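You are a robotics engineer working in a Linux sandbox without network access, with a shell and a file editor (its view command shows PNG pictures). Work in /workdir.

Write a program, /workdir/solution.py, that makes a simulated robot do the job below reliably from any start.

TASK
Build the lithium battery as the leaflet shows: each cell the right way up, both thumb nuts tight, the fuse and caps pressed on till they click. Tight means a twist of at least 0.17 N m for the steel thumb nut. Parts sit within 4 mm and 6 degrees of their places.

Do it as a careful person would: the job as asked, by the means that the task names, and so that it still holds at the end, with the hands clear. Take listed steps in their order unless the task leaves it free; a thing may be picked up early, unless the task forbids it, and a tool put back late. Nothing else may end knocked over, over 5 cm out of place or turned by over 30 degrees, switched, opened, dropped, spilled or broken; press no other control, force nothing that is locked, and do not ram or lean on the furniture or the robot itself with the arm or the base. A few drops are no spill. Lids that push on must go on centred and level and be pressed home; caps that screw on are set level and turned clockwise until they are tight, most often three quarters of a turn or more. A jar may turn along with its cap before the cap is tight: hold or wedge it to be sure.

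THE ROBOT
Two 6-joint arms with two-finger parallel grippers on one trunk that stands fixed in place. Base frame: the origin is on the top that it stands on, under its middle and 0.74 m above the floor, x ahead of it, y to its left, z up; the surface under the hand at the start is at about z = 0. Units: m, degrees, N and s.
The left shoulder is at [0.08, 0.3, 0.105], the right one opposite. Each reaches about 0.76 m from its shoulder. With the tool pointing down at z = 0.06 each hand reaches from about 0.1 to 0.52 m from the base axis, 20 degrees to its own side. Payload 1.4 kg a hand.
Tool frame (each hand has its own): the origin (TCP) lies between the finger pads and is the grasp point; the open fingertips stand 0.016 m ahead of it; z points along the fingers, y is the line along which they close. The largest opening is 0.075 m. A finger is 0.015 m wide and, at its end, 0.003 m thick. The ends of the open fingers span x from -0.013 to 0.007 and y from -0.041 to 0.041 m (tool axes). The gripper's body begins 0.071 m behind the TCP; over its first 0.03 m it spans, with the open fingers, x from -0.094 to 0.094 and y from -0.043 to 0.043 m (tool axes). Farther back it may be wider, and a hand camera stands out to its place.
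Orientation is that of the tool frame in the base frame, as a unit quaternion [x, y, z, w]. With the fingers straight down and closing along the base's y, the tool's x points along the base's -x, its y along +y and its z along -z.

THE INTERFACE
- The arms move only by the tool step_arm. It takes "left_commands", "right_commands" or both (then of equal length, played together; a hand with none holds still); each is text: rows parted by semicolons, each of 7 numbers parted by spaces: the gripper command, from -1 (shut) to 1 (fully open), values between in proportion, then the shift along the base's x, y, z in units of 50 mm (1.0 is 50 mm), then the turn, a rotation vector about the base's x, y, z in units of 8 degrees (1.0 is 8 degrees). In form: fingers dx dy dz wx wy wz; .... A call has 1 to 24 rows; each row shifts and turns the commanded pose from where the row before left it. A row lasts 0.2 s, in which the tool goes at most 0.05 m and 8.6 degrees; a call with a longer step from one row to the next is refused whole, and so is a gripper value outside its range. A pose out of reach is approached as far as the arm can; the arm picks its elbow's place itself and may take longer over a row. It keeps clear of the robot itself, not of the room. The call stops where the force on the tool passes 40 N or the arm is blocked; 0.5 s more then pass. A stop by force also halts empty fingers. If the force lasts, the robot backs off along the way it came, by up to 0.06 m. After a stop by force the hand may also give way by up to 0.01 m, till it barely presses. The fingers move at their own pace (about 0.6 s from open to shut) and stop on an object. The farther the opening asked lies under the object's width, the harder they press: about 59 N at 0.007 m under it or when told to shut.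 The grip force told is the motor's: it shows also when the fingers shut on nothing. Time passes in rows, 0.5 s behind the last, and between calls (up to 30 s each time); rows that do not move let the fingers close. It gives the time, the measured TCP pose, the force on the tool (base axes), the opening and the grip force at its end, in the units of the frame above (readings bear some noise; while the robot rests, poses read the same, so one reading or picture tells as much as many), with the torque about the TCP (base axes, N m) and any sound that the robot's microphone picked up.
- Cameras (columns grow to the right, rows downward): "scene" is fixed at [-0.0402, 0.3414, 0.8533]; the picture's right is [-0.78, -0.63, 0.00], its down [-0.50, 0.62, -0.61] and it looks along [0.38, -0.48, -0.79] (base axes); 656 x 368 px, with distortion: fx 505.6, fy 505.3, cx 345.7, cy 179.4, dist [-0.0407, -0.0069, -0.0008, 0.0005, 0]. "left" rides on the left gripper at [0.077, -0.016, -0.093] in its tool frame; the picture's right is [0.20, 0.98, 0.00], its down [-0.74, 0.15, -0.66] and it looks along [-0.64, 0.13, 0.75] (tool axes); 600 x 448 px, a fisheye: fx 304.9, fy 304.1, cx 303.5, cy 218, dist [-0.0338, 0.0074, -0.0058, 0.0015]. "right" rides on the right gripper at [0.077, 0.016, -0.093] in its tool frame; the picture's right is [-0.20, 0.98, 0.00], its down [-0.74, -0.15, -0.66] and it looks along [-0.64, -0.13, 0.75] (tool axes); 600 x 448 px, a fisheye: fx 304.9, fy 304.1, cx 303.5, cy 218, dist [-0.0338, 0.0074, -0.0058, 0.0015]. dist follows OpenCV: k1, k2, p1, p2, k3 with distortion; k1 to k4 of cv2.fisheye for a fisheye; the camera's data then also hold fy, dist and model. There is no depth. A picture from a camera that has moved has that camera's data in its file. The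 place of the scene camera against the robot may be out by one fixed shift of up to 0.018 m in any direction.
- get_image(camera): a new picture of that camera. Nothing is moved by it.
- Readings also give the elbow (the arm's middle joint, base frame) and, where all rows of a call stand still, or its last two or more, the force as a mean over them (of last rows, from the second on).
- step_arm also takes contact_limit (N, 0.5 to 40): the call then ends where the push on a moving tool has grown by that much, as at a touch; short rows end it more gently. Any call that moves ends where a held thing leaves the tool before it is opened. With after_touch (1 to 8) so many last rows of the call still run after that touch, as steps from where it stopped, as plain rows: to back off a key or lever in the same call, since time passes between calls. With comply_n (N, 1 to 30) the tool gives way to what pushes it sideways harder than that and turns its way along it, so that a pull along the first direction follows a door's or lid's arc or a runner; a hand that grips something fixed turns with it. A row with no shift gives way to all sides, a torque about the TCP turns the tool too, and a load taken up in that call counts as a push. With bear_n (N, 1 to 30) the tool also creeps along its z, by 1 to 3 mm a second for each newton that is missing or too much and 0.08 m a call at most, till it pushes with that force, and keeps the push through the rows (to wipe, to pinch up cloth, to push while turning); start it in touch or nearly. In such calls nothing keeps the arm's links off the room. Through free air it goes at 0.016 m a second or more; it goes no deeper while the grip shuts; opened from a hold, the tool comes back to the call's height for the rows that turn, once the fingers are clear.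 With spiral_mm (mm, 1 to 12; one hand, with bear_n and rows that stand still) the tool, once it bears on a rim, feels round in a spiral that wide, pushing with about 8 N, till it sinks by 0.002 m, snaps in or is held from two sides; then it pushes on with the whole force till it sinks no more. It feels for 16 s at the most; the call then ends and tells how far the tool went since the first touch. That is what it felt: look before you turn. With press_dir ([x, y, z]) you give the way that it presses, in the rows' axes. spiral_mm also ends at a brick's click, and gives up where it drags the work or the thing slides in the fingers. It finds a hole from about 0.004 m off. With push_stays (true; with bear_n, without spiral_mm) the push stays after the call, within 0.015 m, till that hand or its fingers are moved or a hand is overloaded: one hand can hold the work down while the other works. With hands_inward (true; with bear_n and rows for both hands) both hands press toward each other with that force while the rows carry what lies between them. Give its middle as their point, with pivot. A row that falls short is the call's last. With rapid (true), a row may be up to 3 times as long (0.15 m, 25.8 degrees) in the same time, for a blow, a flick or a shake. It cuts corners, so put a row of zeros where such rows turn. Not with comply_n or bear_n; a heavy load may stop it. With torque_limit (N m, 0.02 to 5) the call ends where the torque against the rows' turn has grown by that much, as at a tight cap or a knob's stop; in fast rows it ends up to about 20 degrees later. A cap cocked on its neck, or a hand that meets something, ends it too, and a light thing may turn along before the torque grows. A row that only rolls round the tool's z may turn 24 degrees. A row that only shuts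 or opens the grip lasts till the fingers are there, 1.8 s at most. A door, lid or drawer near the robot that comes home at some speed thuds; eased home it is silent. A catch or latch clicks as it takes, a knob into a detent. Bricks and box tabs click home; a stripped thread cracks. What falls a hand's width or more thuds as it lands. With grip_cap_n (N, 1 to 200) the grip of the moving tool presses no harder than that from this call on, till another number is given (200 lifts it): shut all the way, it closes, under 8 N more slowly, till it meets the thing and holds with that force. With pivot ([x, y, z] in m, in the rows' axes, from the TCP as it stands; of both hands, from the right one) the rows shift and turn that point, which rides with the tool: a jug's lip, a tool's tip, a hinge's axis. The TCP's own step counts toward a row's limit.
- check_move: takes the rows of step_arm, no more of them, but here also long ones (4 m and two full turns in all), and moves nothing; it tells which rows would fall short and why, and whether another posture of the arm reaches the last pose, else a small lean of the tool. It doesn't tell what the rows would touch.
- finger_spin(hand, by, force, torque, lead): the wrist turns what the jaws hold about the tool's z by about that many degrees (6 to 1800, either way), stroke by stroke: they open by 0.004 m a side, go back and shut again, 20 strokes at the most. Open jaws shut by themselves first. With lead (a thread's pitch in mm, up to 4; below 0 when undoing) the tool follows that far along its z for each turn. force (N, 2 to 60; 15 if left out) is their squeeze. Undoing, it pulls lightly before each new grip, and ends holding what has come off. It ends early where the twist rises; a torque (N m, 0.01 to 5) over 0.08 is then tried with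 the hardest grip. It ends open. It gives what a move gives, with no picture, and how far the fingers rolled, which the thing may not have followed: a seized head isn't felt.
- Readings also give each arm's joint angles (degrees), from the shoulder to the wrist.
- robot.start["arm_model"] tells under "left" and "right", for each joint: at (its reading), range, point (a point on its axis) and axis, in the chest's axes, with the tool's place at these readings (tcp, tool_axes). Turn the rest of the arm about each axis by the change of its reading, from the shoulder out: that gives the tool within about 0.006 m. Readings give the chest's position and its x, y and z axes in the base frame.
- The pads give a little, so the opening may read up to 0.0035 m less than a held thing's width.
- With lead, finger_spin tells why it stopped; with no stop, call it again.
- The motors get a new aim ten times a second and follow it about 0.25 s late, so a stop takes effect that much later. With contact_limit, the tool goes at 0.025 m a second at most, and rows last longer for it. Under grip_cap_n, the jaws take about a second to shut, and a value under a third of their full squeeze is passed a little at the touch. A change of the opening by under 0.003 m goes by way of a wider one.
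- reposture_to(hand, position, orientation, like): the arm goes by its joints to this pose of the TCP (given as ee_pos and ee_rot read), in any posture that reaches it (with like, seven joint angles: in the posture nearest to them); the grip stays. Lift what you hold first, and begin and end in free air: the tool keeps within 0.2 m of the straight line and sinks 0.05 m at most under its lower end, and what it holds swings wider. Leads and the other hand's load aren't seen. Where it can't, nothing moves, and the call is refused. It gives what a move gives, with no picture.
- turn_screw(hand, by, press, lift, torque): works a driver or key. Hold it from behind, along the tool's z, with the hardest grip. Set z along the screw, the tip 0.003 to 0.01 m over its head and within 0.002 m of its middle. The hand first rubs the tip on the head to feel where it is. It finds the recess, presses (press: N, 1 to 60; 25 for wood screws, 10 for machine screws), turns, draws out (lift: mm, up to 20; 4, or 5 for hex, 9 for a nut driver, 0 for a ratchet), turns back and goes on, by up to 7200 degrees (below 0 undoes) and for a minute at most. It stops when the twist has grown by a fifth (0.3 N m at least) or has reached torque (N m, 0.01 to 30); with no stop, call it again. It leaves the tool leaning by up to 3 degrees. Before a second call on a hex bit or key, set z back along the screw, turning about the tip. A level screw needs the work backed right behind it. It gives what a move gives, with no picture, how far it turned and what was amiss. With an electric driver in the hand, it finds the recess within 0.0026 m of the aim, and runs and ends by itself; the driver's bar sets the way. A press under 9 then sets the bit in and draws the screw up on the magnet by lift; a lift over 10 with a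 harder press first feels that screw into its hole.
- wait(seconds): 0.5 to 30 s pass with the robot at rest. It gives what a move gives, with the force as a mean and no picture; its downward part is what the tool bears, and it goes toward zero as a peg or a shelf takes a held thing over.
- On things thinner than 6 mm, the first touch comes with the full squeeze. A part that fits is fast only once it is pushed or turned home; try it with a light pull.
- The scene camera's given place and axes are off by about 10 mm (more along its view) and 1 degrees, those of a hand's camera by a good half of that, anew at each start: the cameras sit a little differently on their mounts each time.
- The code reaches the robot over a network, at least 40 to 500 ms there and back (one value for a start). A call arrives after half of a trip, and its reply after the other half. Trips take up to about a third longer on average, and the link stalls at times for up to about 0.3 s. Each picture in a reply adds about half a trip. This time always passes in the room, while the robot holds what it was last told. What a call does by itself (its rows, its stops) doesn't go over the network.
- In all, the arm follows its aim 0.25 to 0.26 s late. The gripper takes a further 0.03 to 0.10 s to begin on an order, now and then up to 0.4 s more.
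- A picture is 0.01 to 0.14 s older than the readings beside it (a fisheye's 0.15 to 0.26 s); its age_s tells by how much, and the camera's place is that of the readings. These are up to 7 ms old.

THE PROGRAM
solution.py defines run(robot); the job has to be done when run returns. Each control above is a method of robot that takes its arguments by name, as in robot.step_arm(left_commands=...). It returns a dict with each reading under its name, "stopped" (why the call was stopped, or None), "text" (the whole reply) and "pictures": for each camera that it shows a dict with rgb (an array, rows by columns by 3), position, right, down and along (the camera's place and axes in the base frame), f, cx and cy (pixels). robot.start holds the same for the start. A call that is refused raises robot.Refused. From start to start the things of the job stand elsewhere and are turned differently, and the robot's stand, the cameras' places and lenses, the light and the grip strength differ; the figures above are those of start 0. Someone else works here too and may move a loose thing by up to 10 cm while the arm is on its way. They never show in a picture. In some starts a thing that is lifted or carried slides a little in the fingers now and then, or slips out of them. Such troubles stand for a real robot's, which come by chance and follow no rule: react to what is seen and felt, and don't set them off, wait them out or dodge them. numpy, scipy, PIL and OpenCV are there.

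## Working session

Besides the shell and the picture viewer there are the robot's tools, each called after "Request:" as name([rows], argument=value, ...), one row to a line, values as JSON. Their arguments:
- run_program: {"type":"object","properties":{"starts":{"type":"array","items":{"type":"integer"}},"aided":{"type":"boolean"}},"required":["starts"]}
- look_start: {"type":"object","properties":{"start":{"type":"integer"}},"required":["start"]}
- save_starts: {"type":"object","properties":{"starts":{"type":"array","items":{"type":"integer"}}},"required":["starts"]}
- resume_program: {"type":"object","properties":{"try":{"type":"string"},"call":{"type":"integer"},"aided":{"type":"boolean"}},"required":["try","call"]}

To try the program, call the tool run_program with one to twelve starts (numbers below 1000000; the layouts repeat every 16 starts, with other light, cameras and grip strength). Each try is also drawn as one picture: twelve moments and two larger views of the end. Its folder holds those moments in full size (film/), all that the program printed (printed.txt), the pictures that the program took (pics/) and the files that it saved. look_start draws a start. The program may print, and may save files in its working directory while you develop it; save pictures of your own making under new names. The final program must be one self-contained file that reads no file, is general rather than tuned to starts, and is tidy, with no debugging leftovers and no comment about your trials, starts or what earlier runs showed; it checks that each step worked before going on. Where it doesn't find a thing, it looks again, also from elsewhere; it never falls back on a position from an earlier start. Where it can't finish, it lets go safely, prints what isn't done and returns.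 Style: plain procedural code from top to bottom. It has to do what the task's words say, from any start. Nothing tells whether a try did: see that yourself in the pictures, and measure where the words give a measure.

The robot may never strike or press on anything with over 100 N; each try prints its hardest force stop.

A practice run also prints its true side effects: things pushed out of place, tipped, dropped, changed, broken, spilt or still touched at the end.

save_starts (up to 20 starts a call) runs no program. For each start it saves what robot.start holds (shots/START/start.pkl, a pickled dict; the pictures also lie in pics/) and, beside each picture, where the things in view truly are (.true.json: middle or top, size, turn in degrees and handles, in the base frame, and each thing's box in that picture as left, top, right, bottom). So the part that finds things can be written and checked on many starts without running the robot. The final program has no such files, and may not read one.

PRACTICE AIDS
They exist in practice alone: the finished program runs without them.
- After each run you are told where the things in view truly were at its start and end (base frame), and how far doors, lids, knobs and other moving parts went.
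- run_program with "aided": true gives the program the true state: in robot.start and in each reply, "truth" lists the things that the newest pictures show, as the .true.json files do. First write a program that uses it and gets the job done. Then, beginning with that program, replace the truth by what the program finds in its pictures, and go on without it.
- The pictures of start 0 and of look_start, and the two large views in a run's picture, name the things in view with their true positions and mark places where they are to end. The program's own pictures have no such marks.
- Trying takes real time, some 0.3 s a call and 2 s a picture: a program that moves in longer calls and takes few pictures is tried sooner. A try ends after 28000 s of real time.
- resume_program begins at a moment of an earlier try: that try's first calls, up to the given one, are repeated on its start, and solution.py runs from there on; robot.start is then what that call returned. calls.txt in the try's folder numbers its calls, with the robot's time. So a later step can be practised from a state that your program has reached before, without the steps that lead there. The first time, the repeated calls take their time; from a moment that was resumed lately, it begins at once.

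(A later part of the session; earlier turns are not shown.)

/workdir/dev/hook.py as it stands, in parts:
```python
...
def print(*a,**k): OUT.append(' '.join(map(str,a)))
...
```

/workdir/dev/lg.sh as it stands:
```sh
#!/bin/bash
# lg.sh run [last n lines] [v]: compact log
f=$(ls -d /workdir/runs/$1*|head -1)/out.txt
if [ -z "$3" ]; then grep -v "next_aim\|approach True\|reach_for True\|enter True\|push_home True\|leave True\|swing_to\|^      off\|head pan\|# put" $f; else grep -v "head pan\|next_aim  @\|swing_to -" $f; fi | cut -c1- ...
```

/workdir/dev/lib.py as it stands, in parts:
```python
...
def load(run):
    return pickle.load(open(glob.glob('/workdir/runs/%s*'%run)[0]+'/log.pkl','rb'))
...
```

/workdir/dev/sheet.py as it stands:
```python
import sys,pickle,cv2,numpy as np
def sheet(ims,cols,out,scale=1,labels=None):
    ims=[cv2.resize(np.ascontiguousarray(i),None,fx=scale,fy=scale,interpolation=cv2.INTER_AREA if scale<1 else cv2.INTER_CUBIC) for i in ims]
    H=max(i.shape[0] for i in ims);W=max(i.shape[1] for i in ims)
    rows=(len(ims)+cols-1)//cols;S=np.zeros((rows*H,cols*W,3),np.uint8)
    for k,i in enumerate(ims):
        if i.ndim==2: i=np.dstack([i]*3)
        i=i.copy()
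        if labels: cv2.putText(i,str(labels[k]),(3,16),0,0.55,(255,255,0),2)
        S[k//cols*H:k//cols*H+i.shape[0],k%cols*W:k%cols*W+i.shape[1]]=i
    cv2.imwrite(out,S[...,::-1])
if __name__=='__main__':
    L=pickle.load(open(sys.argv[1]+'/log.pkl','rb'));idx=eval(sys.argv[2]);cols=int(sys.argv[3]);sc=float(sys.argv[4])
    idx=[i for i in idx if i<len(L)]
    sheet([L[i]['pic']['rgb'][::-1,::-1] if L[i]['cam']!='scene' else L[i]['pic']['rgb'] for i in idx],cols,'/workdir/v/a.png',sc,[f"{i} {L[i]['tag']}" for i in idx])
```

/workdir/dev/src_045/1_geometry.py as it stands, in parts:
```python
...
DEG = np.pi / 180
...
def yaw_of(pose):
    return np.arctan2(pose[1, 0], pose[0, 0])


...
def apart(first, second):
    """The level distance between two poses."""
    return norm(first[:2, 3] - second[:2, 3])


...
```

Request:
run_program(starts=[90,91,92,93,94,95,96,97,98,99,100,101])

```text
start 90: the program ran to its end; ended at 2200 s after 952 calls; force stops 0; side effects: none; picture: runs/045_start90/film.png
truly, at the start (base frame, m): black cell holder middle [0.354, -0.122, 0.057], turned -92.0 degrees; lithium cell middle [0.26, 0.051, 0.035], turned -43.0 degrees; lithium cell middle [0.348, 0.14, 0.035], turned -102.0 degrees; lithium cell middle [0.19, -0.008, 0.035], turned -76.0 degrees; lithium cell middle [0.485, 0.078, 0.035], turned -117.0 degrees; lithium cell middle [0.475, 0.172, 0.035], turned -122.0 degrees; lithium cell middle [0.404, 0.054, 0.035], turned -97.0 degrees; lithium cell middle [0.166, 0.064, 0.035], turned -84.0 degrees; lithium cell middle [0.328, 0.049, 0.035], turned -66.0 degrees; orange cell frame middle [0.226, -0.375, 0.005], turned 7.0 degrees; wide copper link middle [0.465, -0.074, 0.009], turned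 -1.0 degrees; red terminal link middle [0.396, 0.134, 0.019], turned 1.0 degrees; black terminal link middle [0.454, -0.216, 0.019], turned -86.0 degrees; grey battery cover middle [0.422, -0.371, 0.016], turned -93.0 degrees; steel thumb nut middle [0.186, -0.068, 0.009], turned -71.0 degrees; steel thumb nut middle [0.256, -0.047, 0.009], turned 10.0 degrees
truly, at the end (base frame, m): black cell holder middle [0.354, -0.123, 0.057], turned -92.0 degrees; lithium cell middle [0.331, -0.139, 0.041], turned 29.0 degrees; lithium cell middle [0.333, -0.103, 0.041], turned -42.0 degrees; lithium cell middle [0.334, -0.068, 0.041], turned 46.0 degrees; lithium cell middle [0.329, -0.175, 0.041], turned -129.0 degrees; lithium cell middle [0.374, -0.178, 0.041], turned -142.0 degrees; orange cell frame middle [0.353, -0.124, 0.08], turned 88.0 degrees; wide copper link middle [0.352, -0.124, 0.084], turned 88.0 degrees; red terminal link middle [0.355, -0.07, 0.095], turned -92.0 degrees; black terminal link middle [0.351, -0.177, 0.095], turned -91.0 degrees; grey battery cover middle [0.354, -0.123, 0.1], turned -92.0 degrees; steel thumb nut middle [0.35, -0.209, 0.108], turned -107.0 degrees; steel thumb nut middle [0.357, -0.037, 0.108], turned 63.0 degrees; yellow block fuse middle [0.334, -0.123, 0.112], turned -92.0 degrees; red terminal cap middle [0.343, -0.07, 0.11], turned -90.0 degrees; black terminal cap middle [0.339, -0.177, 0.111], turned -59.0 degrees
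  free_hand None @949
  free_hand None @950
The battery is built.
# end call 952 pic 289 t 2870 cpu 260

start 91: the program ran to its end; ended at 1882 s after 818 calls; force stops 0; side effects: none; picture: runs/045_start91/film.png
truly, at the start (base frame, m): black cell holder middle [0.361, -0.229, 0.057], turned -82.0 degrees; lithium cell middle [0.261, -0.049, 0.035], turned -71.0 degrees; lithium cell middle [0.343, 0.014, 0.035], turned -79.0 degrees; lithium cell middle [0.217, 0.018, 0.035], turned -60.0 degrees; lithium cell middle [0.495, 0.032, 0.035], turned -102.0 degrees; lithium cell middle [0.406, 0.078, 0.035], turned -160.0 degrees; lithium cell middle [0.404, -0.005, 0.035], turned -103.0 degrees; lithium cell middle [0.237, 0.096, 0.035], turned -115.0 degrees; lithium cell middle [0.376, -0.062, 0.035], turned -74.0 degrees; orange cell frame middle [0.209, -0.473, 0.005], turned -133.0 degrees; wide copper link middle [0.481, -0.177, 0.009], turned -83.0 degrees; red terminal link middle [0.494, -0.05, 0.019], turned 127.0 degrees; black terminal link middle [0.489, -0.312, 0.019], turned -80.0 degrees; grey battery cover middle [0.446, -0.465, 0.016], turned -98.0 degrees; steel thumb nut middle [0.192, -0.122, 0.009], turned -111.0 degrees; steel thumb nut middle [0.262, -0.103, 0.009], turned -86.0 degrees
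truly, at the end (base frame, m): black cell holder middle [0.36, -0.23, 0.057], turned -82.0 degrees; lithium cell middle [0.34, -0.251, 0.041], turned 58.0 degrees; lithium cell middle [0.384, -0.245, 0.041], turned 42.0 degrees; lithium cell middle [0.389, -0.28, 0.041], turned 145.0 degrees; lithium cell middle [0.345, -0.286, 0.041], turned 163.0 degrees; lithium cell middle [0.33, -0.18, 0.041], turned 178.0 degrees; lithium cell middle [0.374, -0.173, 0.041], turned 25.0 degrees; lithium cell middle [0.336, -0.215, 0.041], turned -151.0 degrees; lithium cell middle [0.379, -0.209, 0.041], turned -80.0 degrees; orange cell frame middle [0.36, -0.23, 0.08], turned -83.0 degrees; wide copper link middle [0.36, -0.23, 0.085], turned -82.0 degrees; grey battery cover middle [0.36, -0.229, 0.1], turned -82.0 degrees; steel thumb nut middle [0.372, -0.315, 0.108], turned 76.0 degrees; steel thumb nut middle [0.348, -0.145, 0.108], turned -18.0 degrees; yellow block fuse middle [0.34, -0.232, 0.113], turned -82.0 degrees; red terminal cap middle [0.341, -0.179, 0.111], turned -146.0 degrees
  free_hand None @815
  free_hand None @816
The battery is built.
# end call 818 pic 247 t 2534 cpu 172

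start 92: the program ran to its end; ended at 2894 s after 1283 calls; force stops 0; side effects: none; picture: runs/045_start92/film.png
truly, at the start (base frame, m): 
truly, at the end (base frame, m): black cell holder middle [0.376, -0.228, 0.057], turned -93.0 degrees; lithium cell middle [0.353, -0.244, 0.041], turned -54.0 degrees; lithium cell middle [0.357, -0.173, 0.041], turned -35.0 degrees; lithium cell middle [0.355, -0.209, 0.041], turned 161.0 degrees; lithium cell middle [0.399, -0.212, 0.041], turned -38.0 degrees; lithium cell middle [0.398, -0.247, 0.041], turned -172.0 degrees; lithium cell middle [0.402, -0.176, 0.041], turned -59.0 degrees; lithium cell middle [0.351, -0.28, 0.041], turned -174.0 degrees; lithium cell middle [0.396, -0.282, 0.041], turned -127.0 degrees; orange cell frame middle [0.376, -0.229, 0.08], turned 87.0 degrees; wide copper link middle [0.376, -0.229, 0.084], turned -93.0 degrees; red terminal link middle [0.379, -0.174, 0.095], turned -93.0 degrees; black terminal link middle [0.372, -0.282, 0.095], turned -93.0 degrees; grey battery cover middle [0.376, -0.227, 0.1], turned -94.0 degrees; steel thumb nut middle [0.381, -0.142, 0.108], turned 148.0 degrees; steel thumb nut middle [0.371, -0.314, 0.108], turned 27.0 degrees
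  free_hand None @1280
  free_hand None @1281
The battery is built.
# end call 1283 pic 456 t 3742 cpu 234

start 93: the program ran to its end; ended at 2437 s after 930 calls; force stops 0; side effects: none; picture: runs/045_start93/film.png
truly, at the start (base frame, m): 
truly, at the end (base frame, m): black cell holder middle [0.32, -0.079, 0.057], turned -81.0 degrees; lithium cell middle [0.3, -0.1, 0.041], turned -137.0 degrees; lithium cell middle [0.29, -0.028, 0.041], turned 80.0 degrees; lithium cell middle [0.306, -0.135, 0.041], turned -142.0 degrees; lithium cell middle [0.295, -0.065, 0.041], turned -161.0 degrees; orange cell frame middle [0.319, -0.079, 0.08], turned -81.0 degrees; red terminal link middle [0.312, -0.026, 0.095], turned -82.0 degrees; black terminal link middle [0.327, -0.131, 0.095], turned -81.0 degrees; grey battery cover middle [0.32, -0.08, 0.1], turned -81.0 degrees; steel thumb nut middle [0.333, -0.164, 0.108], turned -117.0 degrees; steel thumb nut middle [0.307, 0.006, 0.108], turned -123.0 degrees; yellow block fuse middle [0.253, -0.059, 0.013], turned -106.0 degrees; red terminal cap middle [0.222, -0.207, 0.009], turned -96.0 degrees; black terminal cap middle [0.152, -0.281, 0.009], turned -163.0 degrees; orange lead middle [0.331, 0.404, 0.012]
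  free_hand None @928
  free_hand None @929
Not done: fuse, caps
# end call 930 pic 274 t 2912 cpu 305

start 94: the program ran to its end; ended at 1935 s after 879 calls; force stops 0; side effects: none; picture: runs/045_start94/film.png
truly, at the start (base frame, m): 
truly, at the end (base frame, m): black cell holder middle [0.353, -0.123, 0.057], turned -79.0 degrees; lithium cell middle [0.335, -0.145, 0.041], turned -161.0 degrees; lithium cell middle [0.328, -0.109, 0.041], turned 38.0 degrees; lithium cell middle [0.385, -0.173, 0.041], turned -48.0 degrees; lithium cell middle [0.321, -0.074, 0.041], turned 90.0 degrees; lithium cell middle [0.341, -0.18, 0.041], turned 9.0 degrees; orange cell frame middle [0.352, -0.123, 0.08], turned -79.0 degrees; wide copper link middle [0.353, -0.123, 0.085], turned -79.0 degrees; red terminal link middle [0.342, -0.071, 0.095], turned -79.0 degrees; black terminal link middle [0.362, -0.176, 0.095], turned -79.0 degrees; grey battery cover middle [0.354, -0.124, 0.1], turned -79.0 degrees; steel thumb nut middle [0.338, -0.039, 0.108], turned 161.0 degrees; steel thumb nut middle [0.369, -0.208, 0.108], turned -53.0 degrees; yellow block fuse middle [0.335, -0.128, 0.113], turned -79.0 degrees; red terminal cap middle [0.33, -0.073, 0.111], turned 40.0 degrees; black terminal cap middle [0.35, -0.178, 0.111], turned 1.0 degrees
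  free_hand None @876
  free_hand None @877
The battery is built.
# end call 879 pic 265 t 2675 cpu 215

start 95: the program ran to its end; ended at 2091 s after 970 calls; force stops 0; side effects: none; picture: runs/045_start95/film.png
truly, at the start (base frame, m): 
truly, at the end (base frame, m): black cell holder middle [0.365, -0.347, 0.057], turned -90.0 degrees; lithium cell middle [0.343, -0.293, 0.041], turned -36.0 degrees; lithium cell middle [0.344, -0.365, 0.041], turned 135.0 degrees; lithium cell middle [0.343, -0.33, 0.041], turned 99.0 degrees; lithium cell middle [0.387, -0.402, 0.041], turned 146.0 degrees; lithium cell middle [0.387, -0.365, 0.041], turned 174.0 degrees; lithium cell middle [0.387, -0.294, 0.041], turned -169.0 degrees; lithium cell middle [0.387, -0.329, 0.041], turned -138.0 degrees; lithium cell middle [0.343, -0.401, 0.041], turned -85.0 degrees; orange cell frame middle [0.365, -0.348, 0.08], turned -91.0 degrees; wide copper link middle [0.366, -0.347, 0.084], turned -91.0 degrees; red terminal link middle [0.366, -0.294, 0.095], turned -91.0 degrees; black terminal link middle [0.364, -0.401, 0.095], turned -91.0 degrees; grey battery cover middle [0.366, -0.348, 0.1], turned -91.0 degrees; steel thumb nut middle [0.365, -0.261, 0.108], turned -104.0 degrees; steel thumb nut middle [0.365, -0.433, 0.108], turned -18.0 degrees
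  free_hand None @967
  free_hand None @968
The battery is built.
# end call 970 pic 320 t 2781 cpu 157

start 96: the program ran to its end; ended at 706 s after 306 calls; force stops 0; side effects: none; picture: runs/045_start96/film.png
truly, at the start (base frame, m): 
truly, at the end (base frame, m): black cell holder middle [0.358, -0.092, 0.057], turned -89.0 degrees; lithium cell middle [0.336, -0.111, 0.041], turned -120.0 degrees; lithium cell middle [0.334, -0.038, 0.041], turned 65.0 degrees; lithium cell middle [0.337, -0.147, 0.041], turned -2.0 degrees; lithium cell middle [0.379, -0.073, 0.041], turned 164.0 degrees; lithium cell middle [0.38, -0.109, 0.041], turned -59.0 degrees; lithium cell middle [0.378, -0.037, 0.041], turned -118.0 degrees; lithium cell middle [0.335, -0.075, 0.041], turned 169.0 degrees; lithium cell middle [0.381, -0.146, 0.041], turned -164.0 degrees; orange cell frame middle [0.253, -0.359, 0.005], turned -54.0 degrees; wide copper link middle [0.136, 0.063, 0.009], turned -99.0 degrees; red terminal link middle [0.466, 0.199, 0.019], turned -16.0 degrees; black terminal link middle [0.502, 0.006, 0.019], turned -4.0 degrees; grey battery cover middle [0.439, -0.329, 0.016], turned -85.0 degrees; steel thumb nut middle [0.167, -0.096, 0.009], turned -101.0 degrees; steel thumb nut middle [0.22, -0.17, 0.009], turned 108.0 degrees
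  free_hand None @304
  free_hand None @305
Not done: frame, links, cover, nuts, fuse, caps
# end call 306 pic 109 t 1133 cpu 152

start 97: the program ran to its end; ended at 2120 s after 1028 calls; force stops 0; side effects: none; picture: runs/045_start97/film.png
truly, at the start (base frame, m): 
truly, at the end (base frame, m): black cell holder middle [0.414, -0.25, 0.057], turned -26.0 degrees; lithium cell middle [0.375, -0.207, 0.041], turned 179.0 degrees; lithium cell middle [0.44, -0.238, 0.041], turned 104.0 degrees; lithium cell middle [0.407, -0.222, 0.041], turned -36.0 degrees; lithium cell middle [0.452, -0.294, 0.041], turned 19.0 degrees; lithium cell middle [0.356, -0.246, 0.041], turned -81.0 degrees; lithium cell middle [0.421, -0.278, 0.041], turned 177.0 degrees; lithium cell middle [0.387, -0.262, 0.041], turned -158.0 degrees; lithium cell middle [0.472, -0.253, 0.041], turned 80.0 degrees; orange cell frame middle [0.414, -0.249, 0.08], turned -26.0 degrees; wide copper link middle [0.413, -0.248, 0.084], turned -26.0 degrees; red terminal link middle [0.365, -0.225, 0.095], turned -26.0 degrees; black terminal link middle [0.463, -0.272, 0.095], turned -25.0 degrees; grey battery cover middle [0.414, -0.249, 0.1], turned -26.0 degrees; steel thumb nut middle [0.491, -0.287, 0.108], turned 160.0 degrees; steel thumb nut middle [0.336, -0.213, 0.108], turned 176.0 degrees
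  free_hand None @1025
  free_hand None @1026
The battery is built.
# end call 1028 pic 324 t 2918 cpu 224

start 98: the program ran to its end; ended at 1715 s after 779 calls; force stops 0; side effects: none; picture: runs/045_start98/film.png
truly, at the start (base frame, m): 
truly, at the end (base frame, m): black cell holder middle [0.348, -0.316, 0.057], turned -89.0 degrees; lithium cell middle [0.325, -0.262, 0.041], turned 43.0 degrees; lithium cell middle [0.327, -0.335, 0.041], turned 108.0 degrees; lithium cell middle [0.328, -0.37, 0.041], turned 143.0 degrees; lithium cell middle [0.371, -0.369, 0.041], turned 14.0 degrees; lithium cell middle [0.369, -0.261, 0.041], turned -132.0 degrees; lithium cell middle [0.371, -0.333, 0.041], turned -18.0 degrees; lithium cell middle [0.37, -0.297, 0.041], turned 31.0 degrees; lithium cell middle [0.326, -0.297, 0.041], turned -122.0 degrees; orange cell frame middle [0.348, -0.315, 0.08], turned 91.0 degrees; wide copper link middle [0.348, -0.316, 0.084], turned -89.0 degrees; red terminal link middle [0.347, -0.262, 0.095], turned -89.0 degrees; black terminal link middle [0.349, -0.368, 0.095], turned -89.0 degrees; grey battery cover middle [0.348, -0.316, 0.1], turned -89.0 degrees; steel thumb nut middle [0.35, -0.402, 0.108], turned -116.0 degrees; steel thumb nut middle [0.347, -0.23, 0.108], turned -30.0 degrees
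  free_hand None @777
  free_hand None @778
The battery is built.
# end call 779 pic 232 t 2491 cpu 191

start 99: the program ran to its end; ended at 1945 s after 926 calls; force stops 0; side effects: none; picture: runs/045_start99/film.png
truly, at the start (base frame, m): 
truly, at the end (base frame, m): black cell holder middle [0.374, -0.118, 0.057], turned 86.0 degrees; lithium cell middle [0.353, -0.098, 0.041], turned -31.0 degrees; lithium cell middle [0.355, -0.063, 0.041], turned -102.0 degrees; lithium cell middle [0.347, -0.171, 0.041], turned 80.0 degrees; lithium cell middle [0.397, -0.102, 0.041], turned -49.0 degrees; lithium cell middle [0.35, -0.135, 0.041], turned -146.0 degrees; lithium cell middle [0.4, -0.066, 0.041], turned 58.0 degrees; orange cell frame middle [0.373, -0.119, 0.08], turned 85.0 degrees; wide copper link middle [0.373, -0.119, 0.084], turned 86.0 degrees; red terminal link middle [0.369, -0.173, 0.095], turned 86.0 degrees; grey battery cover middle [0.374, -0.119, 0.1], turned 85.0 degrees; steel thumb nut middle [0.367, -0.204, 0.108], turned -112.0 degrees; steel thumb nut middle [0.38, -0.032, 0.108], turned 147.0 degrees; yellow block fuse middle [0.394, -0.12, 0.113], turned -95.0 degrees; red terminal cap middle [0.381, -0.173, 0.111], turned -116.0 degrees; black terminal cap middle [0.39, -0.067, 0.11], turned 65.0 degrees
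  free_hand None @923
  free_hand None @924
The battery is built.
# end call 926 pic 277 t 2678 cpu 177

start 100: the program ran to its end; ended at 950 s after 385 calls; force stops 0; side effects: none; picture: runs/045_start100/film.png
truly, at the start (base frame, m): black cell holder middle [0.36, -0.051, 0.057], turned -103.0 degrees; lithium cell middle [0.244, 0.105, 0.035], turned -90.0 degrees; lithium cell middle [0.341, 0.147, 0.035], turned -92.0 degrees; lithium cell middle [0.396, 0.167, 0.035], turned -106.0 degrees; lithium cell middle [0.344, 0.237, 0.035], turned -69.0 degrees; lithium cell middle [0.408, 0.11, 0.035], turned -93.0 degrees; lithium cell middle [0.287, 0.211, 0.035], turned -73.0 degrees; lithium cell middle [0.312, 0.094, 0.035], turned -86.0 degrees; orange cell frame middle [0.234, -0.278, 0.005], turned 23.0 degrees; wide copper link middle [0.482, 0.141, 0.009], turned -2.0 degrees; red terminal link middle [0.521, 0.219, 0.019], turned -121.0 degrees; black terminal link middle [0.489, -0.166, 0.019], turned 91.0 degrees; grey battery cover middle [0.462, -0.307, 0.016], turned -102.0 degrees; steel thumb nut middle [0.19, -0.048, 0.009], turned -63.0 degrees; steel thumb nut middle [0.256, 0.045, 0.009], turned -75.0 degrees; yellow block fuse middle [0.255, -0.06, 0.013], turned -109.0 degrees
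truly, at the end (base frame, m): black cell holder middle [0.36, -0.051, 0.057], turned -103.0 degrees; lithium cell middle [0.334, -0.063, 0.041], turned 167.0 degrees; lithium cell middle [0.351, 0.007, 0.041], turned 75.0 degrees; lithium cell middle [0.326, -0.097, 0.041], turned 135.0 degrees; lithium cell middle [0.378, -0.073, 0.041], turned 128.0 degrees; lithium cell middle [0.394, -0.002, 0.041], turned -103.0 degrees; lithium cell middle [0.369, -0.108, 0.041], turned 154.0 degrees; lithium cell middle [0.343, -0.027, 0.041], turned -129.0 degrees; orange cell frame middle [0.359, -0.049, 0.081], turned -103.0 degrees; wide copper link middle [0.359, -0.049, 0.085], turned 76.0 degrees; red terminal link middle [0.535, 0.253, 0.008], turned 62.0 degrees; black terminal link middle [0.489, -0.166, 0.019], turned 91.0 degrees; grey battery cover middle [0.462, -0.307, 0.016], turned -102.0 degrees; steel thumb nut middle [0.19, -0.048, 0.009], turned -63.0 degrees; steel thumb nut middle [0.256, 0.045, 0.009], turned -75.0 degrees; yellow block fuse middle [0.255, -0.06, 0.013], turned -109.0 degrees
  free_hand None @383
  free_hand None @384
Not done: links, cover, nuts, fuse, caps
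# end call 385 pic 147 t 1613 cpu 276

start 101: the program ran to its end; ended at 2037 s after 875 calls; force stops 0; side effects: none; picture: runs/045_start101/film.png
truly, at the start (base frame, m): black cell holder middle [0.343, -0.243, 0.057], turned 92.0 degrees; lithium cell middle [0.225, -0.058, 0.035], turned -112.0 degrees; lithium cell middle [0.327, -0.106, 0.035], turned -76.0 degrees; lithium cell middle [0.186, 0.003, 0.035], turned -74.0 degrees; lithium cell middle [0.368, 0.029, 0.035], turned -50.0 degrees; lithium cell middle [0.421, 0.091, 0.035], turned 91.0 degrees; lithium cell middle [0.413, -0.038, 0.035], turned -86.0 degrees; lithium cell middle [0.199, 0.085, 0.035], turned -71.0 degrees; lithium cell middle [0.288, -0.026, 0.035], turned -80.0 degrees; orange cell frame middle [0.195, -0.482, 0.005], turned -13.0 degrees; wide copper link middle [0.487, -0.001, 0.009], turned -147.0 degrees; red terminal link middle [0.46, -0.163, 0.019], turned -129.0 degrees; black terminal link middle [0.491, -0.306, 0.019], turned 138.0 degrees; grey battery cover middle [0.444, -0.472, 0.016], turned -101.0 degrees; steel thumb nut middle [0.186, -0.135, 0.009], turned -102.0 degrees; steel thumb nut middle [0.23, -0.169, 0.009], turned -81.0 degrees
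truly, at the end (base frame, m): black cell holder middle [0.342, -0.243, 0.057], turned 91.0 degrees; lithium cell middle [0.319, -0.226, 0.041], turned -8.0 degrees; lithium cell middle [0.365, -0.296, 0.041], turned -91.0 degrees; lithium cell middle [0.319, -0.189, 0.041], turned 167.0 degrees; lithium cell middle [0.363, -0.188, 0.041], turned -80.0 degrees; lithium cell middle [0.321, -0.297, 0.041], turned -17.0 degrees; lithium cell middle [0.364, -0.225, 0.041], turned 93.0 degrees; lithium cell middle [0.32, -0.261, 0.041], turned 5.0 degrees; lithium cell middle [0.364, -0.261, 0.041], turned 56.0 degrees; orange cell frame middle [0.342, -0.243, 0.08], turned 91.0 degrees; wide copper link middle [0.341, -0.243, 0.084], turned 91.0 degrees; red terminal link middle [0.342, -0.297, 0.095], turned 91.0 degrees; black terminal link middle [0.341, -0.189, 0.095], turned 92.0 degrees; grey battery cover middle [0.342, -0.243, 0.1], turned 91.0 degrees; steel thumb nut middle [0.34, -0.157, 0.108], turned -29.0 degrees; steel thumb nut middle [0.344, -0.329, 0.108], turned 132.0 degrees
  free_hand None @872
  free_hand None @873
The battery is built.
# end call 875 pic 272 t 2685 cpu 158
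```

```bash
cd /workdir; for s in 93 96 100; do echo == $s; W=150 dev/lg.sh 045_start$s 32 | grep -v free_hand; done
```

```text
== 93
  pick True cover right c1.04 tilt10 w12.3 [-0.7  0.5  0.2  0.  -0.1 -0.3] @645
    SLID [ 0.1  0.3 -6.1  0.7 -0.4 -0.5] z120 @651
  glance True @651
    height_over 16.7 [-0.3  1.9 16.   0.7 -0.1 -0.1] @657
    height_over 16.3 [-1.1  2.  15.9  0.2 -0.1 -0.2] @661
    height_over 11.3 [ 2.8  0.5 10.7  0.1 -0.3 -0.4] @665
    height_over 0.4 [ 1.5  1.  -0.1  0.5 -0.1 -0.2] @667
# begin nut call 671 pic 241 t 2105 cpu 279
  pick True nut left c0.92 tilt10 w22.6 [ 0.4 -0.1 -1.7 -0.   0.1 -0. ] @688
  gauge True [-2.7  0.2 21. ] @694
    height_over 0.4 [ 0.7 -0.1  0.2  0.7 -0.3 -0.2] @707
    height_over 0.3 [ 0.6 -0.1  0.2  0.5 -0.   0.5] @709
# begin nut call 713 pic 255 t 2181 cpu 282
  pick True nut right c0.91 tilt10 w22.5 [-0.1 -0.1 -0.   0.   0.1  0. ] @729
  gauge True [-1.2  0.1 20.3] @737
    height_over 2.4 [-0.  -0.   2.3 -0.4 -0.4 -0.3] @744
    height_over 0.4 [-0.8  0.2  0.4 -0.   0.  -0.3] @746
# fasten call 750 pic 266 t 2260 cpu 285
  run_nut False right 4.2 range 240 @794
  run_nut True left 9.0 range 232 @860
  run_nut False left -0.6 range 232 @865
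  STOP@895 stopped in row 22 (right hand): the held thing left the tool; the commanded pose is now the measured one
  run_nut True right 5.0 range 240 @895
  tighten True @902
  tighten True @924
# begin fuse call 927 pic 274 t 2884 cpu 289
  make_way None @927
A fuse could not be put in.
Not done: fuse, caps
# end call 930 pic 274 t 2912 cpu 305
== 96
    height_over 0.7 [-0.8 -0.3  0.6 -0.1 -0.3  0. ] @114
# begin plus cell call 118 pic 42 t 389 cpu 46
  pick True plus cell left c0.89 tilt10 w30.8 [-0.4 -0.1 -1.4 -0.   0.1 -0.1] @129
    height_over 8.3 [-0.3 -0.7  8.1 -0.6 -0.6  0.4] @139
    height_over 0.7 [-0.3 -0.6  0.7 -0.  -0.2  0.3] @141
# begin plus cell call 145 pic 52 t 454 cpu 51
  pick True plus cell right c1.21 tilt-16 w30.6 [-0.7  0.1 -1.  -0.1 -0.1  0.7] @162
    height_over 8.9 [-0.7  0.5  8.7  0.9  0.6  0.7] @176
    height_over 0.1 [-0.3 -0.   0.1  0.1  0.   0.1] @178
# begin minus cell call 182 pic 64 t 546 cpu 56
  pick True minus cell right c1.12 tilt-0 w31.0 [-0.8 -0.2 -0.6  0.1 -0.1 -0. ] @192
    height_over 13.6 [ 0.6  1.  13.5  0.3 -0.5  0.2] @205
    height_over -0.9 [ 0.4  0.9 -1.   0.1 -0.4 -0. ] @207
# begin minus cell call 211 pic 76 t 630 cpu 62
  pick True minus cell left c1.27 tilt-16 w30.7 [ 0.2  0.1  0.4 -0.   0.3  0. ] @225
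    height_over 6.9 [-0.8  0.1  6.7 -0.7  0.7  0.2] @239
    height_over 0.3 [ 0.2 -0.2  0.2  0.1 -0.4  0.2] @241
# begin plus cell call 245 pic 88 t 729 cpu 67
  pick True plus cell right c1.09 tilt-0 w30.9 [-0.1 -0.  -0.9 -0.  -0.3 -0. ] @257
    height_over 10.7 [-0.2  0.6 10.5  0.7  0.3 -0.1] @266
    height_over 0.1 [-0.7 -0.2  0.1  0.   0.  -0.1] @268
# begin minus cell call 272 pic 98 t 857 cpu 83
  pick True minus cell right c1.28 tilt-16 w30.9 [-0.8  0.1 -0.2 -0.1 -0.1  0.5] @285
    height_over 10.1 [-0.5 -0.  10.   0.6  0.2  0.4] @297
    height_over 0.2 [-0.5 -0.   0.1  0.   0.1  0. ] @299
# begin frame call 303 pic 109 t 967 cpu 91
  make_way None @303
A frame could not be put in.
Not done: frame, links, cover, nuts, fuse, caps
# end call 306 pic 109 t 1133 cpu 152
== 100
    height_over 8.8 [-0.8  0.3  8.6 -0.5  0.7  0. ] @283
    height_over -0.1 [-0.2 -0.2 -0.2 -0.1  0.1  0.5] @285
# begin frame call 289 pic 112 t 1186 cpu 162
  pick True frame right c1.20 tilt10 w11.4 [ 0.1 -0.  -0.5 -0.1 -0.3 -0.1] @302
    height_over 33.1 [-0.5 -1.2 32.1 -0.5 -0.3 -0.2] @318
    height_over 0.0 [-0.2 -1.4 -0.3 -0.2  0.1 -0.3] @320
# begin wide link call 324 pic 125 t 1327 cpu 179
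  pick True wide link left c1.29 tilt-16 w27.2 [ 0.1 -0.1  0.1  0.   0.4 -0.4] @336
  gauge True [ 3.6 -0.1 24.3] @343
    height_over 9.0 [-0.4 -2.6  8.9 -0.1  0.1 -0.2] @354
    height_over 0.3 [-0.8  0.6 -0.2 -0.6  0.5  0.1] @362
    height_over 0.0 [-0.8  0.6 -0.   0.1  0.   0.1] @364
# begin red link call 368 pic 142 t 1448 cpu 183
  STOP@377 stopped in row 9 (left hand): the held thing left the tool; the commanded pose is now the measured one
  pick False red link left c1.14 tilt-8 w0.1  @377
  adopt red link(525,240 lean100) @380
  adopt red link(525,240 lean100) @382
  search True @382
  plan_rescue red link(525,240 lean100) None @382
  plan_rescue red link(525,240 lean100) None @382
  plan_rescue red link(525,240 lean100) None @382
  plan_rescue red link(525,240 lean100) None @382
  plan_rescue red link(525,240 lean100) None @382
  plan_rescue red link(525,240 lean100) None @382
  make_way None @382
A red link could not be put in.
Not done: links, cover, nuts, fuse, caps
# end call 385 pic 147 t 1613 cpu 276
```

```bash
cd /workdir; export OMP_NUM_THREADS=1; R=045 python3 dev/map.py 93:30 93:927 96:303 100:382; W=150 dev/lg.sh 045_start93 | grep -v "height_over\|free_hand\|^# begin" | head -40
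```

```text
  survey True [('holder', 351, -104), ('frame', 321, -332), ('cover', 517, -392), ('minus cell', 439, 168), ('plus cell', 381, 190), ('minus cell', 43
  pick True plus cell left c0.99 tilt-16 w31.0 [ 1.4 -0.1  1.8 -0.   0.5  0.2] @42
  pick True minus cell left c1.24 tilt-16 w30.9 [ 1.4 -0.   1.4  0.   0.5 -0.2] @69
  pick True plus cell left c0.84 tilt-0 w31.0 [ 0.1  0.1 -0.8 -0.  -0.1  0. ] @122
  pick True plus cell left c1.21 tilt-16 w31.4 [-1.3  0.  -0.4 -0.   0.4  0.3] @158
  pick True minus cell right c1.11 tilt-0 w31.0 [-0.5  0.2 -1.2 -0.  -0.4  0. ] @191
  approach False @193
  pick True minus cell left c1.17 tilt-8 w31.0 [ 0.5  0.1  0.2 -0.   0.6  0. ] @229
  STOP@230 stopped in row 11 (left hand): the held thing left the tool; the commanded pose is now the measured one
  TEXT@230 heard: thud
  approach False @230
  adopt minus cell(453,95 lean90) @233
  adopt minus cell(455,92 lean90) @237
  search True @237
  plan_rescue minus cell(455,92 lean90) left c0.95 lean90 @237
  pick True minus cell left c0.95 tilt-60 w30.5 [ 1.  -0.1  0.9  0.   0.2  0. ] @247
  forget minus cell(178,50 lean90) set_down @257
  set_down True @257
  adopt minus cell(182,50 lean90) @261
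  adopt minus cell(181,48 lean89) @263
  search True @263
  plan_rescue minus cell(181,48 lean89) right c0.99 lean0 @263
  STOP@275 stopped in row 11 (right hand): the held thing left the tool; the commanded pose is now the measured one
  pick False minus cell right c0.99 tilt45 w0.0  @275
  adopt minus cell(176,17 lean90) @278
  adopt minus cell(175,15 lean90) @280
  search True @280
  plan_rescue minus cell(175,15 lean90) right c1.02 lean0 @280
  STOP@290 stopped in row 12 (right hand): the held thing left the tool; the commanded pose is now the measured one
  pick False minus cell right c1.02 tilt50 w0.2  @290
  adopt minus cell(156,-17 lean90) @294
  adopt minus cell(154,-18 lean90) @296
  search True @296
  plan_rescue minus cell(154,-18 lean90) right c1.09 lean0 @296
  reach_for False @308
  pick False minus cell right c1.09 tilt55 w45.0  @308
  search True @312
  plan_rescue minus cell(155,-17 lean90) right c1.19 lean0 @312
  reach_for False @325
  pick False minus cell right c1.19 tilt55 w44.6  @325
```

View /workdir/v/a.png

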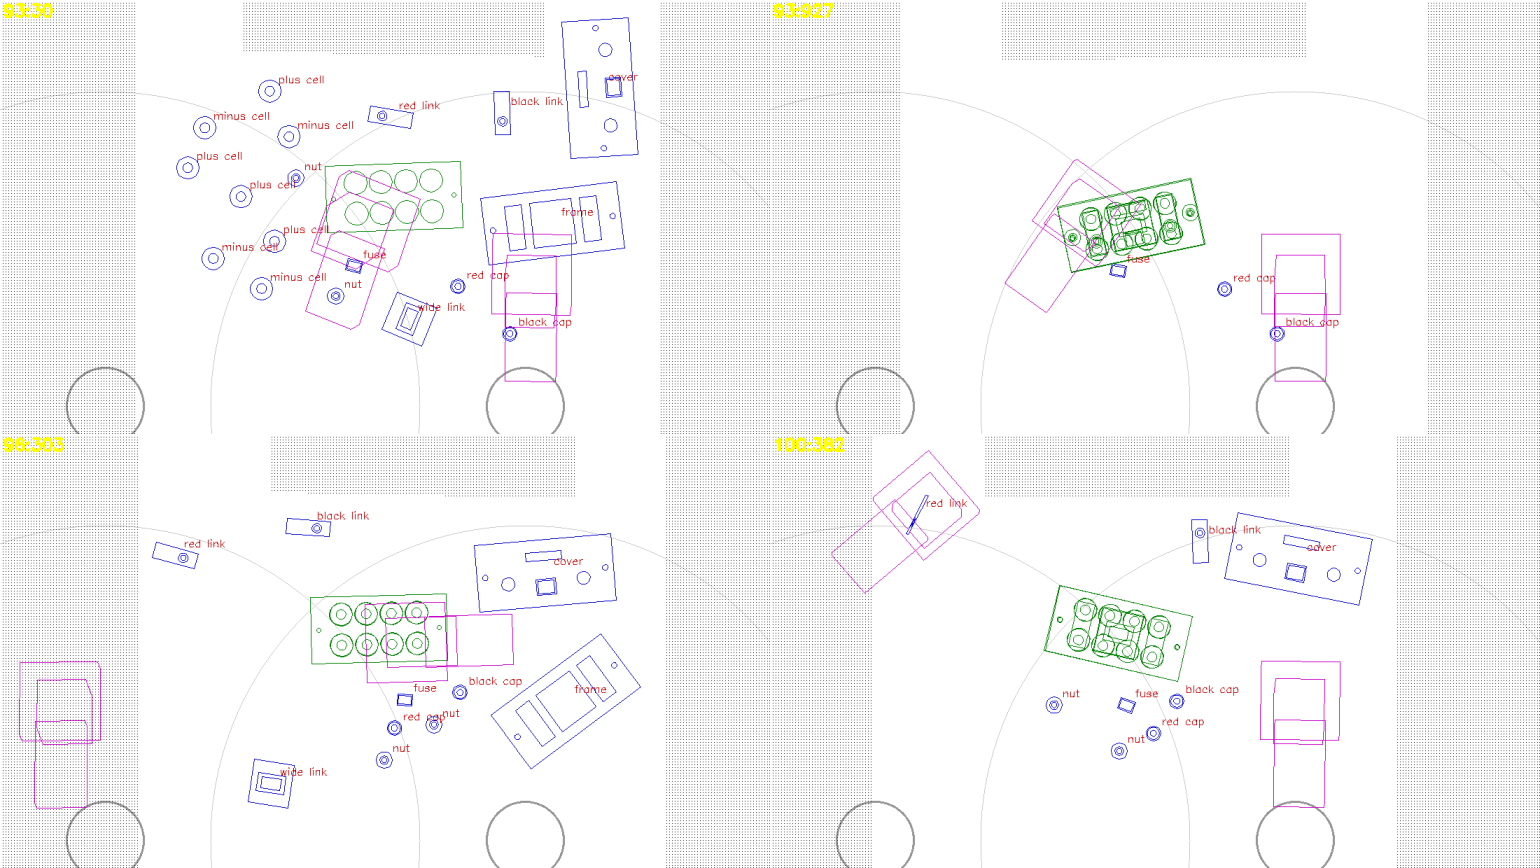

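```bash
cd /workdir; export OMP_NUM_THREADS=1; W=150 dev/lg.sh 045_start93 | grep -v "height_over\|free_hand" | sed -n 45,85p; cat > dev/hp.py <<'E'
exec(open('/workdir/dev/lib.py').read())
for r in sys.argv[1:]:
  last=None
  for e in load(r):
    P=e['state']['PARTS']
    if P and (last is None or apart(P[0]['pose'],last)>7): last=P[0]['pose'];print(r,e['tag'],e['state']['calls'],last[:3,3].round(),round(yaw_of(last)/DEG))
E
python3 dev/hp.py 045_start93; R=045 CROP=130,470,20,380 python3 dev/multi.py 4 0.42 93:192,269,271,278,286,288,304,306
```

```text
  reach_for False @325
  pick False minus cell right c1.19 tilt55 w44.6  @325
  search True @329
  plan_rescue minus cell(154,-17 lean90) right c1.30 lean0 @329
  pick True minus cell right c1.30 tilt60 w31.0 [ 0.3 -0.3  0.2  0.  -0.2  0.1] @339
  forget minus cell(340,200 lean0) set_down @350
  set_down True @350
  adopt minus cell(343,203 lean1) @353
  adopt minus cell(337,202 lean0) @357
  search True @357
  pick True minus cell left c1.50 tilt-8 w31.0 [-0.5  0.1  0.1 -0.   0.3  0.1] @367
# begin plus cell call 388 pic 139 t 1304 cpu 147
  pick True plus cell right c1.14 tilt-0 w30.8 [-0.   0.  -1.9 -0.   0.2  0. ] @404
# begin minus cell call 431 pic 155 t 1468 cpu 183
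  pick True minus cell left c1.50 tilt-24 w30.6 [-0.3  0.3  0.4 -0.   0.1  0.3] @446
    SLID [-2.  -0.8 -3.2 -0.5  0.7 -2. ] z143 @449
# begin frame call 466 pic 167 t 1593 cpu 210
  STOP@477 stopped in row 8 (right hand): the held thing left the tool; the commanded pose is now the measured one
  pick False frame right c2.42 tilt-32 w0.2  @477
  adopt frame(314,-328 lean0) @480
  search True @480
  pick True frame right c2.41 tilt-32 w11.6 [1.1 0.1 1.2 0.1 0.5 0. ] @490
# begin wide link call 505 pic 181 t 1744 cpu 253
  pick True wide link right c0.96 tilt-8 w15.4 [-0.7  0.1 -1.5 -0.   0.  -0.4] @517
  gauge True [ 1.   0.1 21.9] @523
# begin red link call 542 pic 195 t 1832 cpu 259
  pick True red link right c0.94 tilt-8 w12.4 [-0.4 -0.   0.5  0.  -0.3 -0.1] @556
  gauge True [  2.1 -12.1  29.4] @563
# begin black link call 578 pic 207 t 1911 cpu 264
  pick True black link right c0.87 tilt-8 w12.5 [ 0.2 -0.3  0.3  0.   0.2  0. ] @590
  gauge True [  4.1 -11.9  27.4] @596
# begin cover call 611 pic 219 t 1986 cpu 271
  pick True cover right c1.03 tilt-16 w12.3 [-1.1  0.6 -1.  -0.  -0.3 -0. ] @625
  set_down True @635
  pick True cover right c1.04 tilt10 w12.3 [-0.7  0.5  0.2  0.  -0.1 -0.3] @645
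    SLID [ 0.1  0.3 -6.1  0.7 -0.4 -0.5] z120 @651
  glance True @651
# begin nut call 671 pic 241 t 2105 cpu 279
  pick True nut left c0.92 tilt10 w22.6 [ 0.4 -0.1 -1.7 -0.   0.1 -0. ] @688
  gauge True [-2.7  0.2 21. ] @694
# begin nut call 713 pic 255 t 2181 cpu 282
045_start93 look_from 21 [ 359. -113.    0.] -88
045_start93 begin plus cell 29 [ 351. -104.    0.] -86
045_start93 watch 102 [ 355. -111.    5.] -86
045_start93 watch 108 [341. -94.   2.] -84
045_start93 leave 112 [333. -86.  -0.] -83
045_start93 begin plus cell 112 [316. -67.   1.] -78
045_start93 watch 127 [324. -68.   5.] -78
045_start93 watch 454 [317. -70.   3.] -77
```

View /workdir/v/a.png

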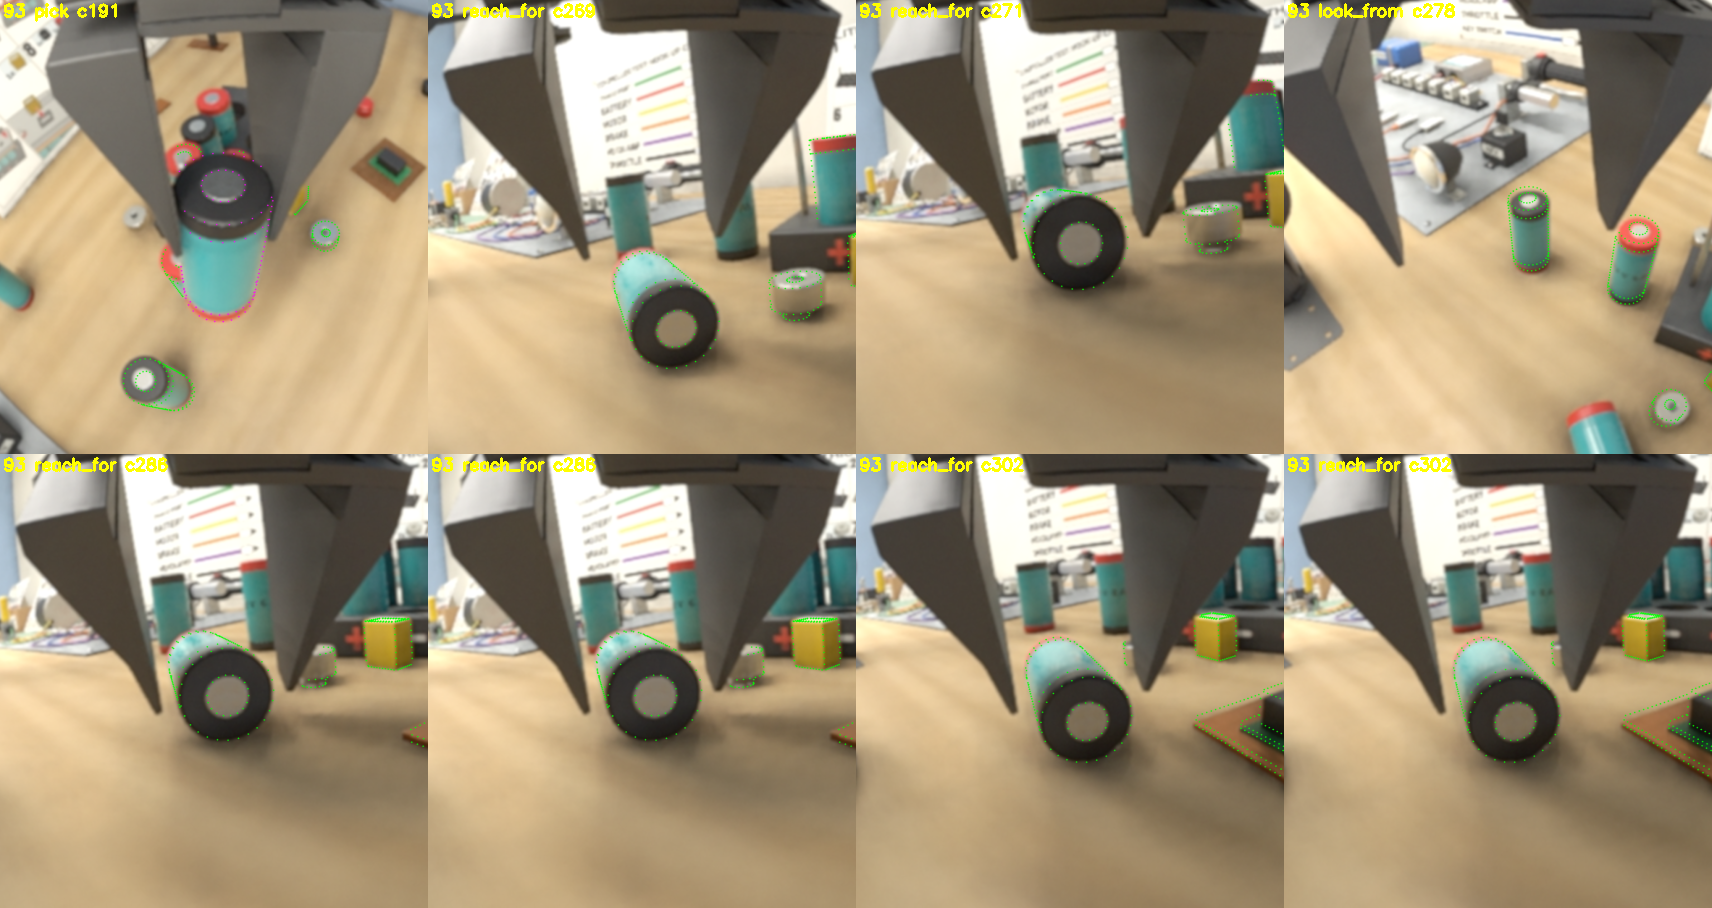

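```bash
cd /workdir; export OMP_NUM_THREADS=1; W=150 dev/lg.sh 045_start93 1000 v | awk '/# begin minus cell/{c++} c==1' | head -48; R=045 CROP=110,490,20,400 python3 dev/multi.py 4 0.36 93:73,78,90,100,102,104,108,112
```

```text
# begin minus cell call 59 pic 24 t 268 cpu 38
  reach_for True @66
  pick True minus cell left c1.24 tilt-16 w30.9 [ 1.4 -0.   1.4  0.   0.5 -0.2] @69
# put minus cell call 69 pic 28 t 289 cpu 41
      off [  8.9   2.2 127.6   5.3 -12.2   0.4] F [ 0.7  0.9 -1.9] @71
      off [ 3.6 -0.9 30.5  0.8 -2.2 -0.6] F [ 0.6  0.4 -1.4] @73
  approach True @73
      off [-1.1  0.1  7.7 -0.4  1.   0.2] F [ 1.6 -1.1 -1.6] @76
      off [-3.5 -1.9 32.  -0.1 -0.2  0.2] F [ 1.  -3.   0.5] @78
      off [ 1.5  0.1 23.3  0.1 -0.4  0. ] F [-0.8  0.2 -1.1] @80
      off [ 0.5 -0.4 20.7  0.1  0.1  0. ] F [-1.4  1.3 -1.9] @82
      off [ 4.3  0.9 20.1  0.3 -0.5 -0.3] F [-1.6  0.5  3.8] @84
    height_over 20.3 [ 4.3  0.9 20.1  0.3 -0.5 -0.3] @84
    next_aim [-1.5 -1. ] @85
      off [-7.1 -4.7 19.7 -0.7  1.7 -0.4] F [ 1.5 -3.9  4.2] @87
      off [-6.9 -3.9 20.7 -0.5  1.3  0.2] F [ 1.1 -1.6 -0.5] @89
      off [-0.7 -0.8 17.5 -0.3  0.5 -0. ] F [ 2.4 -2.6 -0.5] @91
      off [-1.   0.1 12.1 -0.2  0.8  0.2] F [ 2.5 -4.9  0.6] @93
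      off [-6.  -3.2 19.8 -0.5  1.1 -0.1] F [-2.1  3.  -0.3] @95
    height_over 20.1 [-6.  -3.2 19.8 -0.5  1.1 -0.1] @95
    next_aim [1.5 1. ] @96
      off [-0.4 -0.2 16.5 -0.2  0.7  0.2] F [ 1.2 -2.  -1.5] @98
      off [12.2  5.4 24.9  1.1 -2.5 -0.1] F [ 0.  -0.7 -1.2] @100
      off [17.   6.8 24.2  1.3 -3.5 -0.1] F [ 0.8 -1.8 -1.1] @102
      off [18.3  6.7 24.3  1.3 -3.8  0. ] F [-0.7  0.  -1.8] @104
      off [-1.1  0.   1.4 -1.6  4.7 -1.6] F [ 4.2 -6.1  2.2] @106
    height_over 2.7 [-1.1  0.   1.4 -1.6  4.7 -1.6] @106
  enter True @106
      off [-1.1  0.1  0.7 -0.8  2.4 -1.7] F [ 0.7 -1.5  2.2] @108
    height_over 1.4 [-1.1  0.1  0.7 -0.8  2.4 -1.7] @108
  push_home True @108
  leave True @112
# begin plus cell call 112 pic 47 t 403 cpu 47
  reach_for True @119
  pick True plus cell left c0.84 tilt-0 w31.0 [ 0.1  0.1 -0.8 -0.  -0.1  0. ] @122
# put plus cell call 122 pic 51 t 427 cpu 49
      off [  4.2   0.2 130.3   6.5   1.4   0.4] F [ 0.2 -0.3 -0.3] @125
      off [-2.7  2.9 36.5  0.9  0.5 -0.1] F [ 0.2 -0.1 -0.1] @127
  approach True @127
      off [-1.3 -0.9 21.9 -0.3 -0.1  0.1] F [ 0.  -0.6 -1.4] @130
      off [-0.5 -0.7 21.9 -0.3 -0.1  0.2] F [ 0.2  1.8 -1.2] @132
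      off [ 0.7  3.2 20.8  0.4  0.1  0. ] F [-1.6  1.   3.2] @134
    height_over 20.9 [ 0.7  3.2 20.8  0.4  0.1  0. ] @134
    next_aim [-1.5 -1. ] @134
      off [ 1.4  1.4 21.7 -0.1 -0.4 -0.2] F [-0.4  0.  -1.6] @136
      off [-1.7 -0.1 21.9 -0.2 -0.1 -0. ] F [ 0.  -1.4 -1.2] @138
      off [ 0.3 -1.1 10.3 -0.3 -1.   0.1] F [-1.2  0.9 -2.5] @140
    height_over 10.6 [ 0.3 -1.1 10.3 -0.3 -1.   0.1] @140
```

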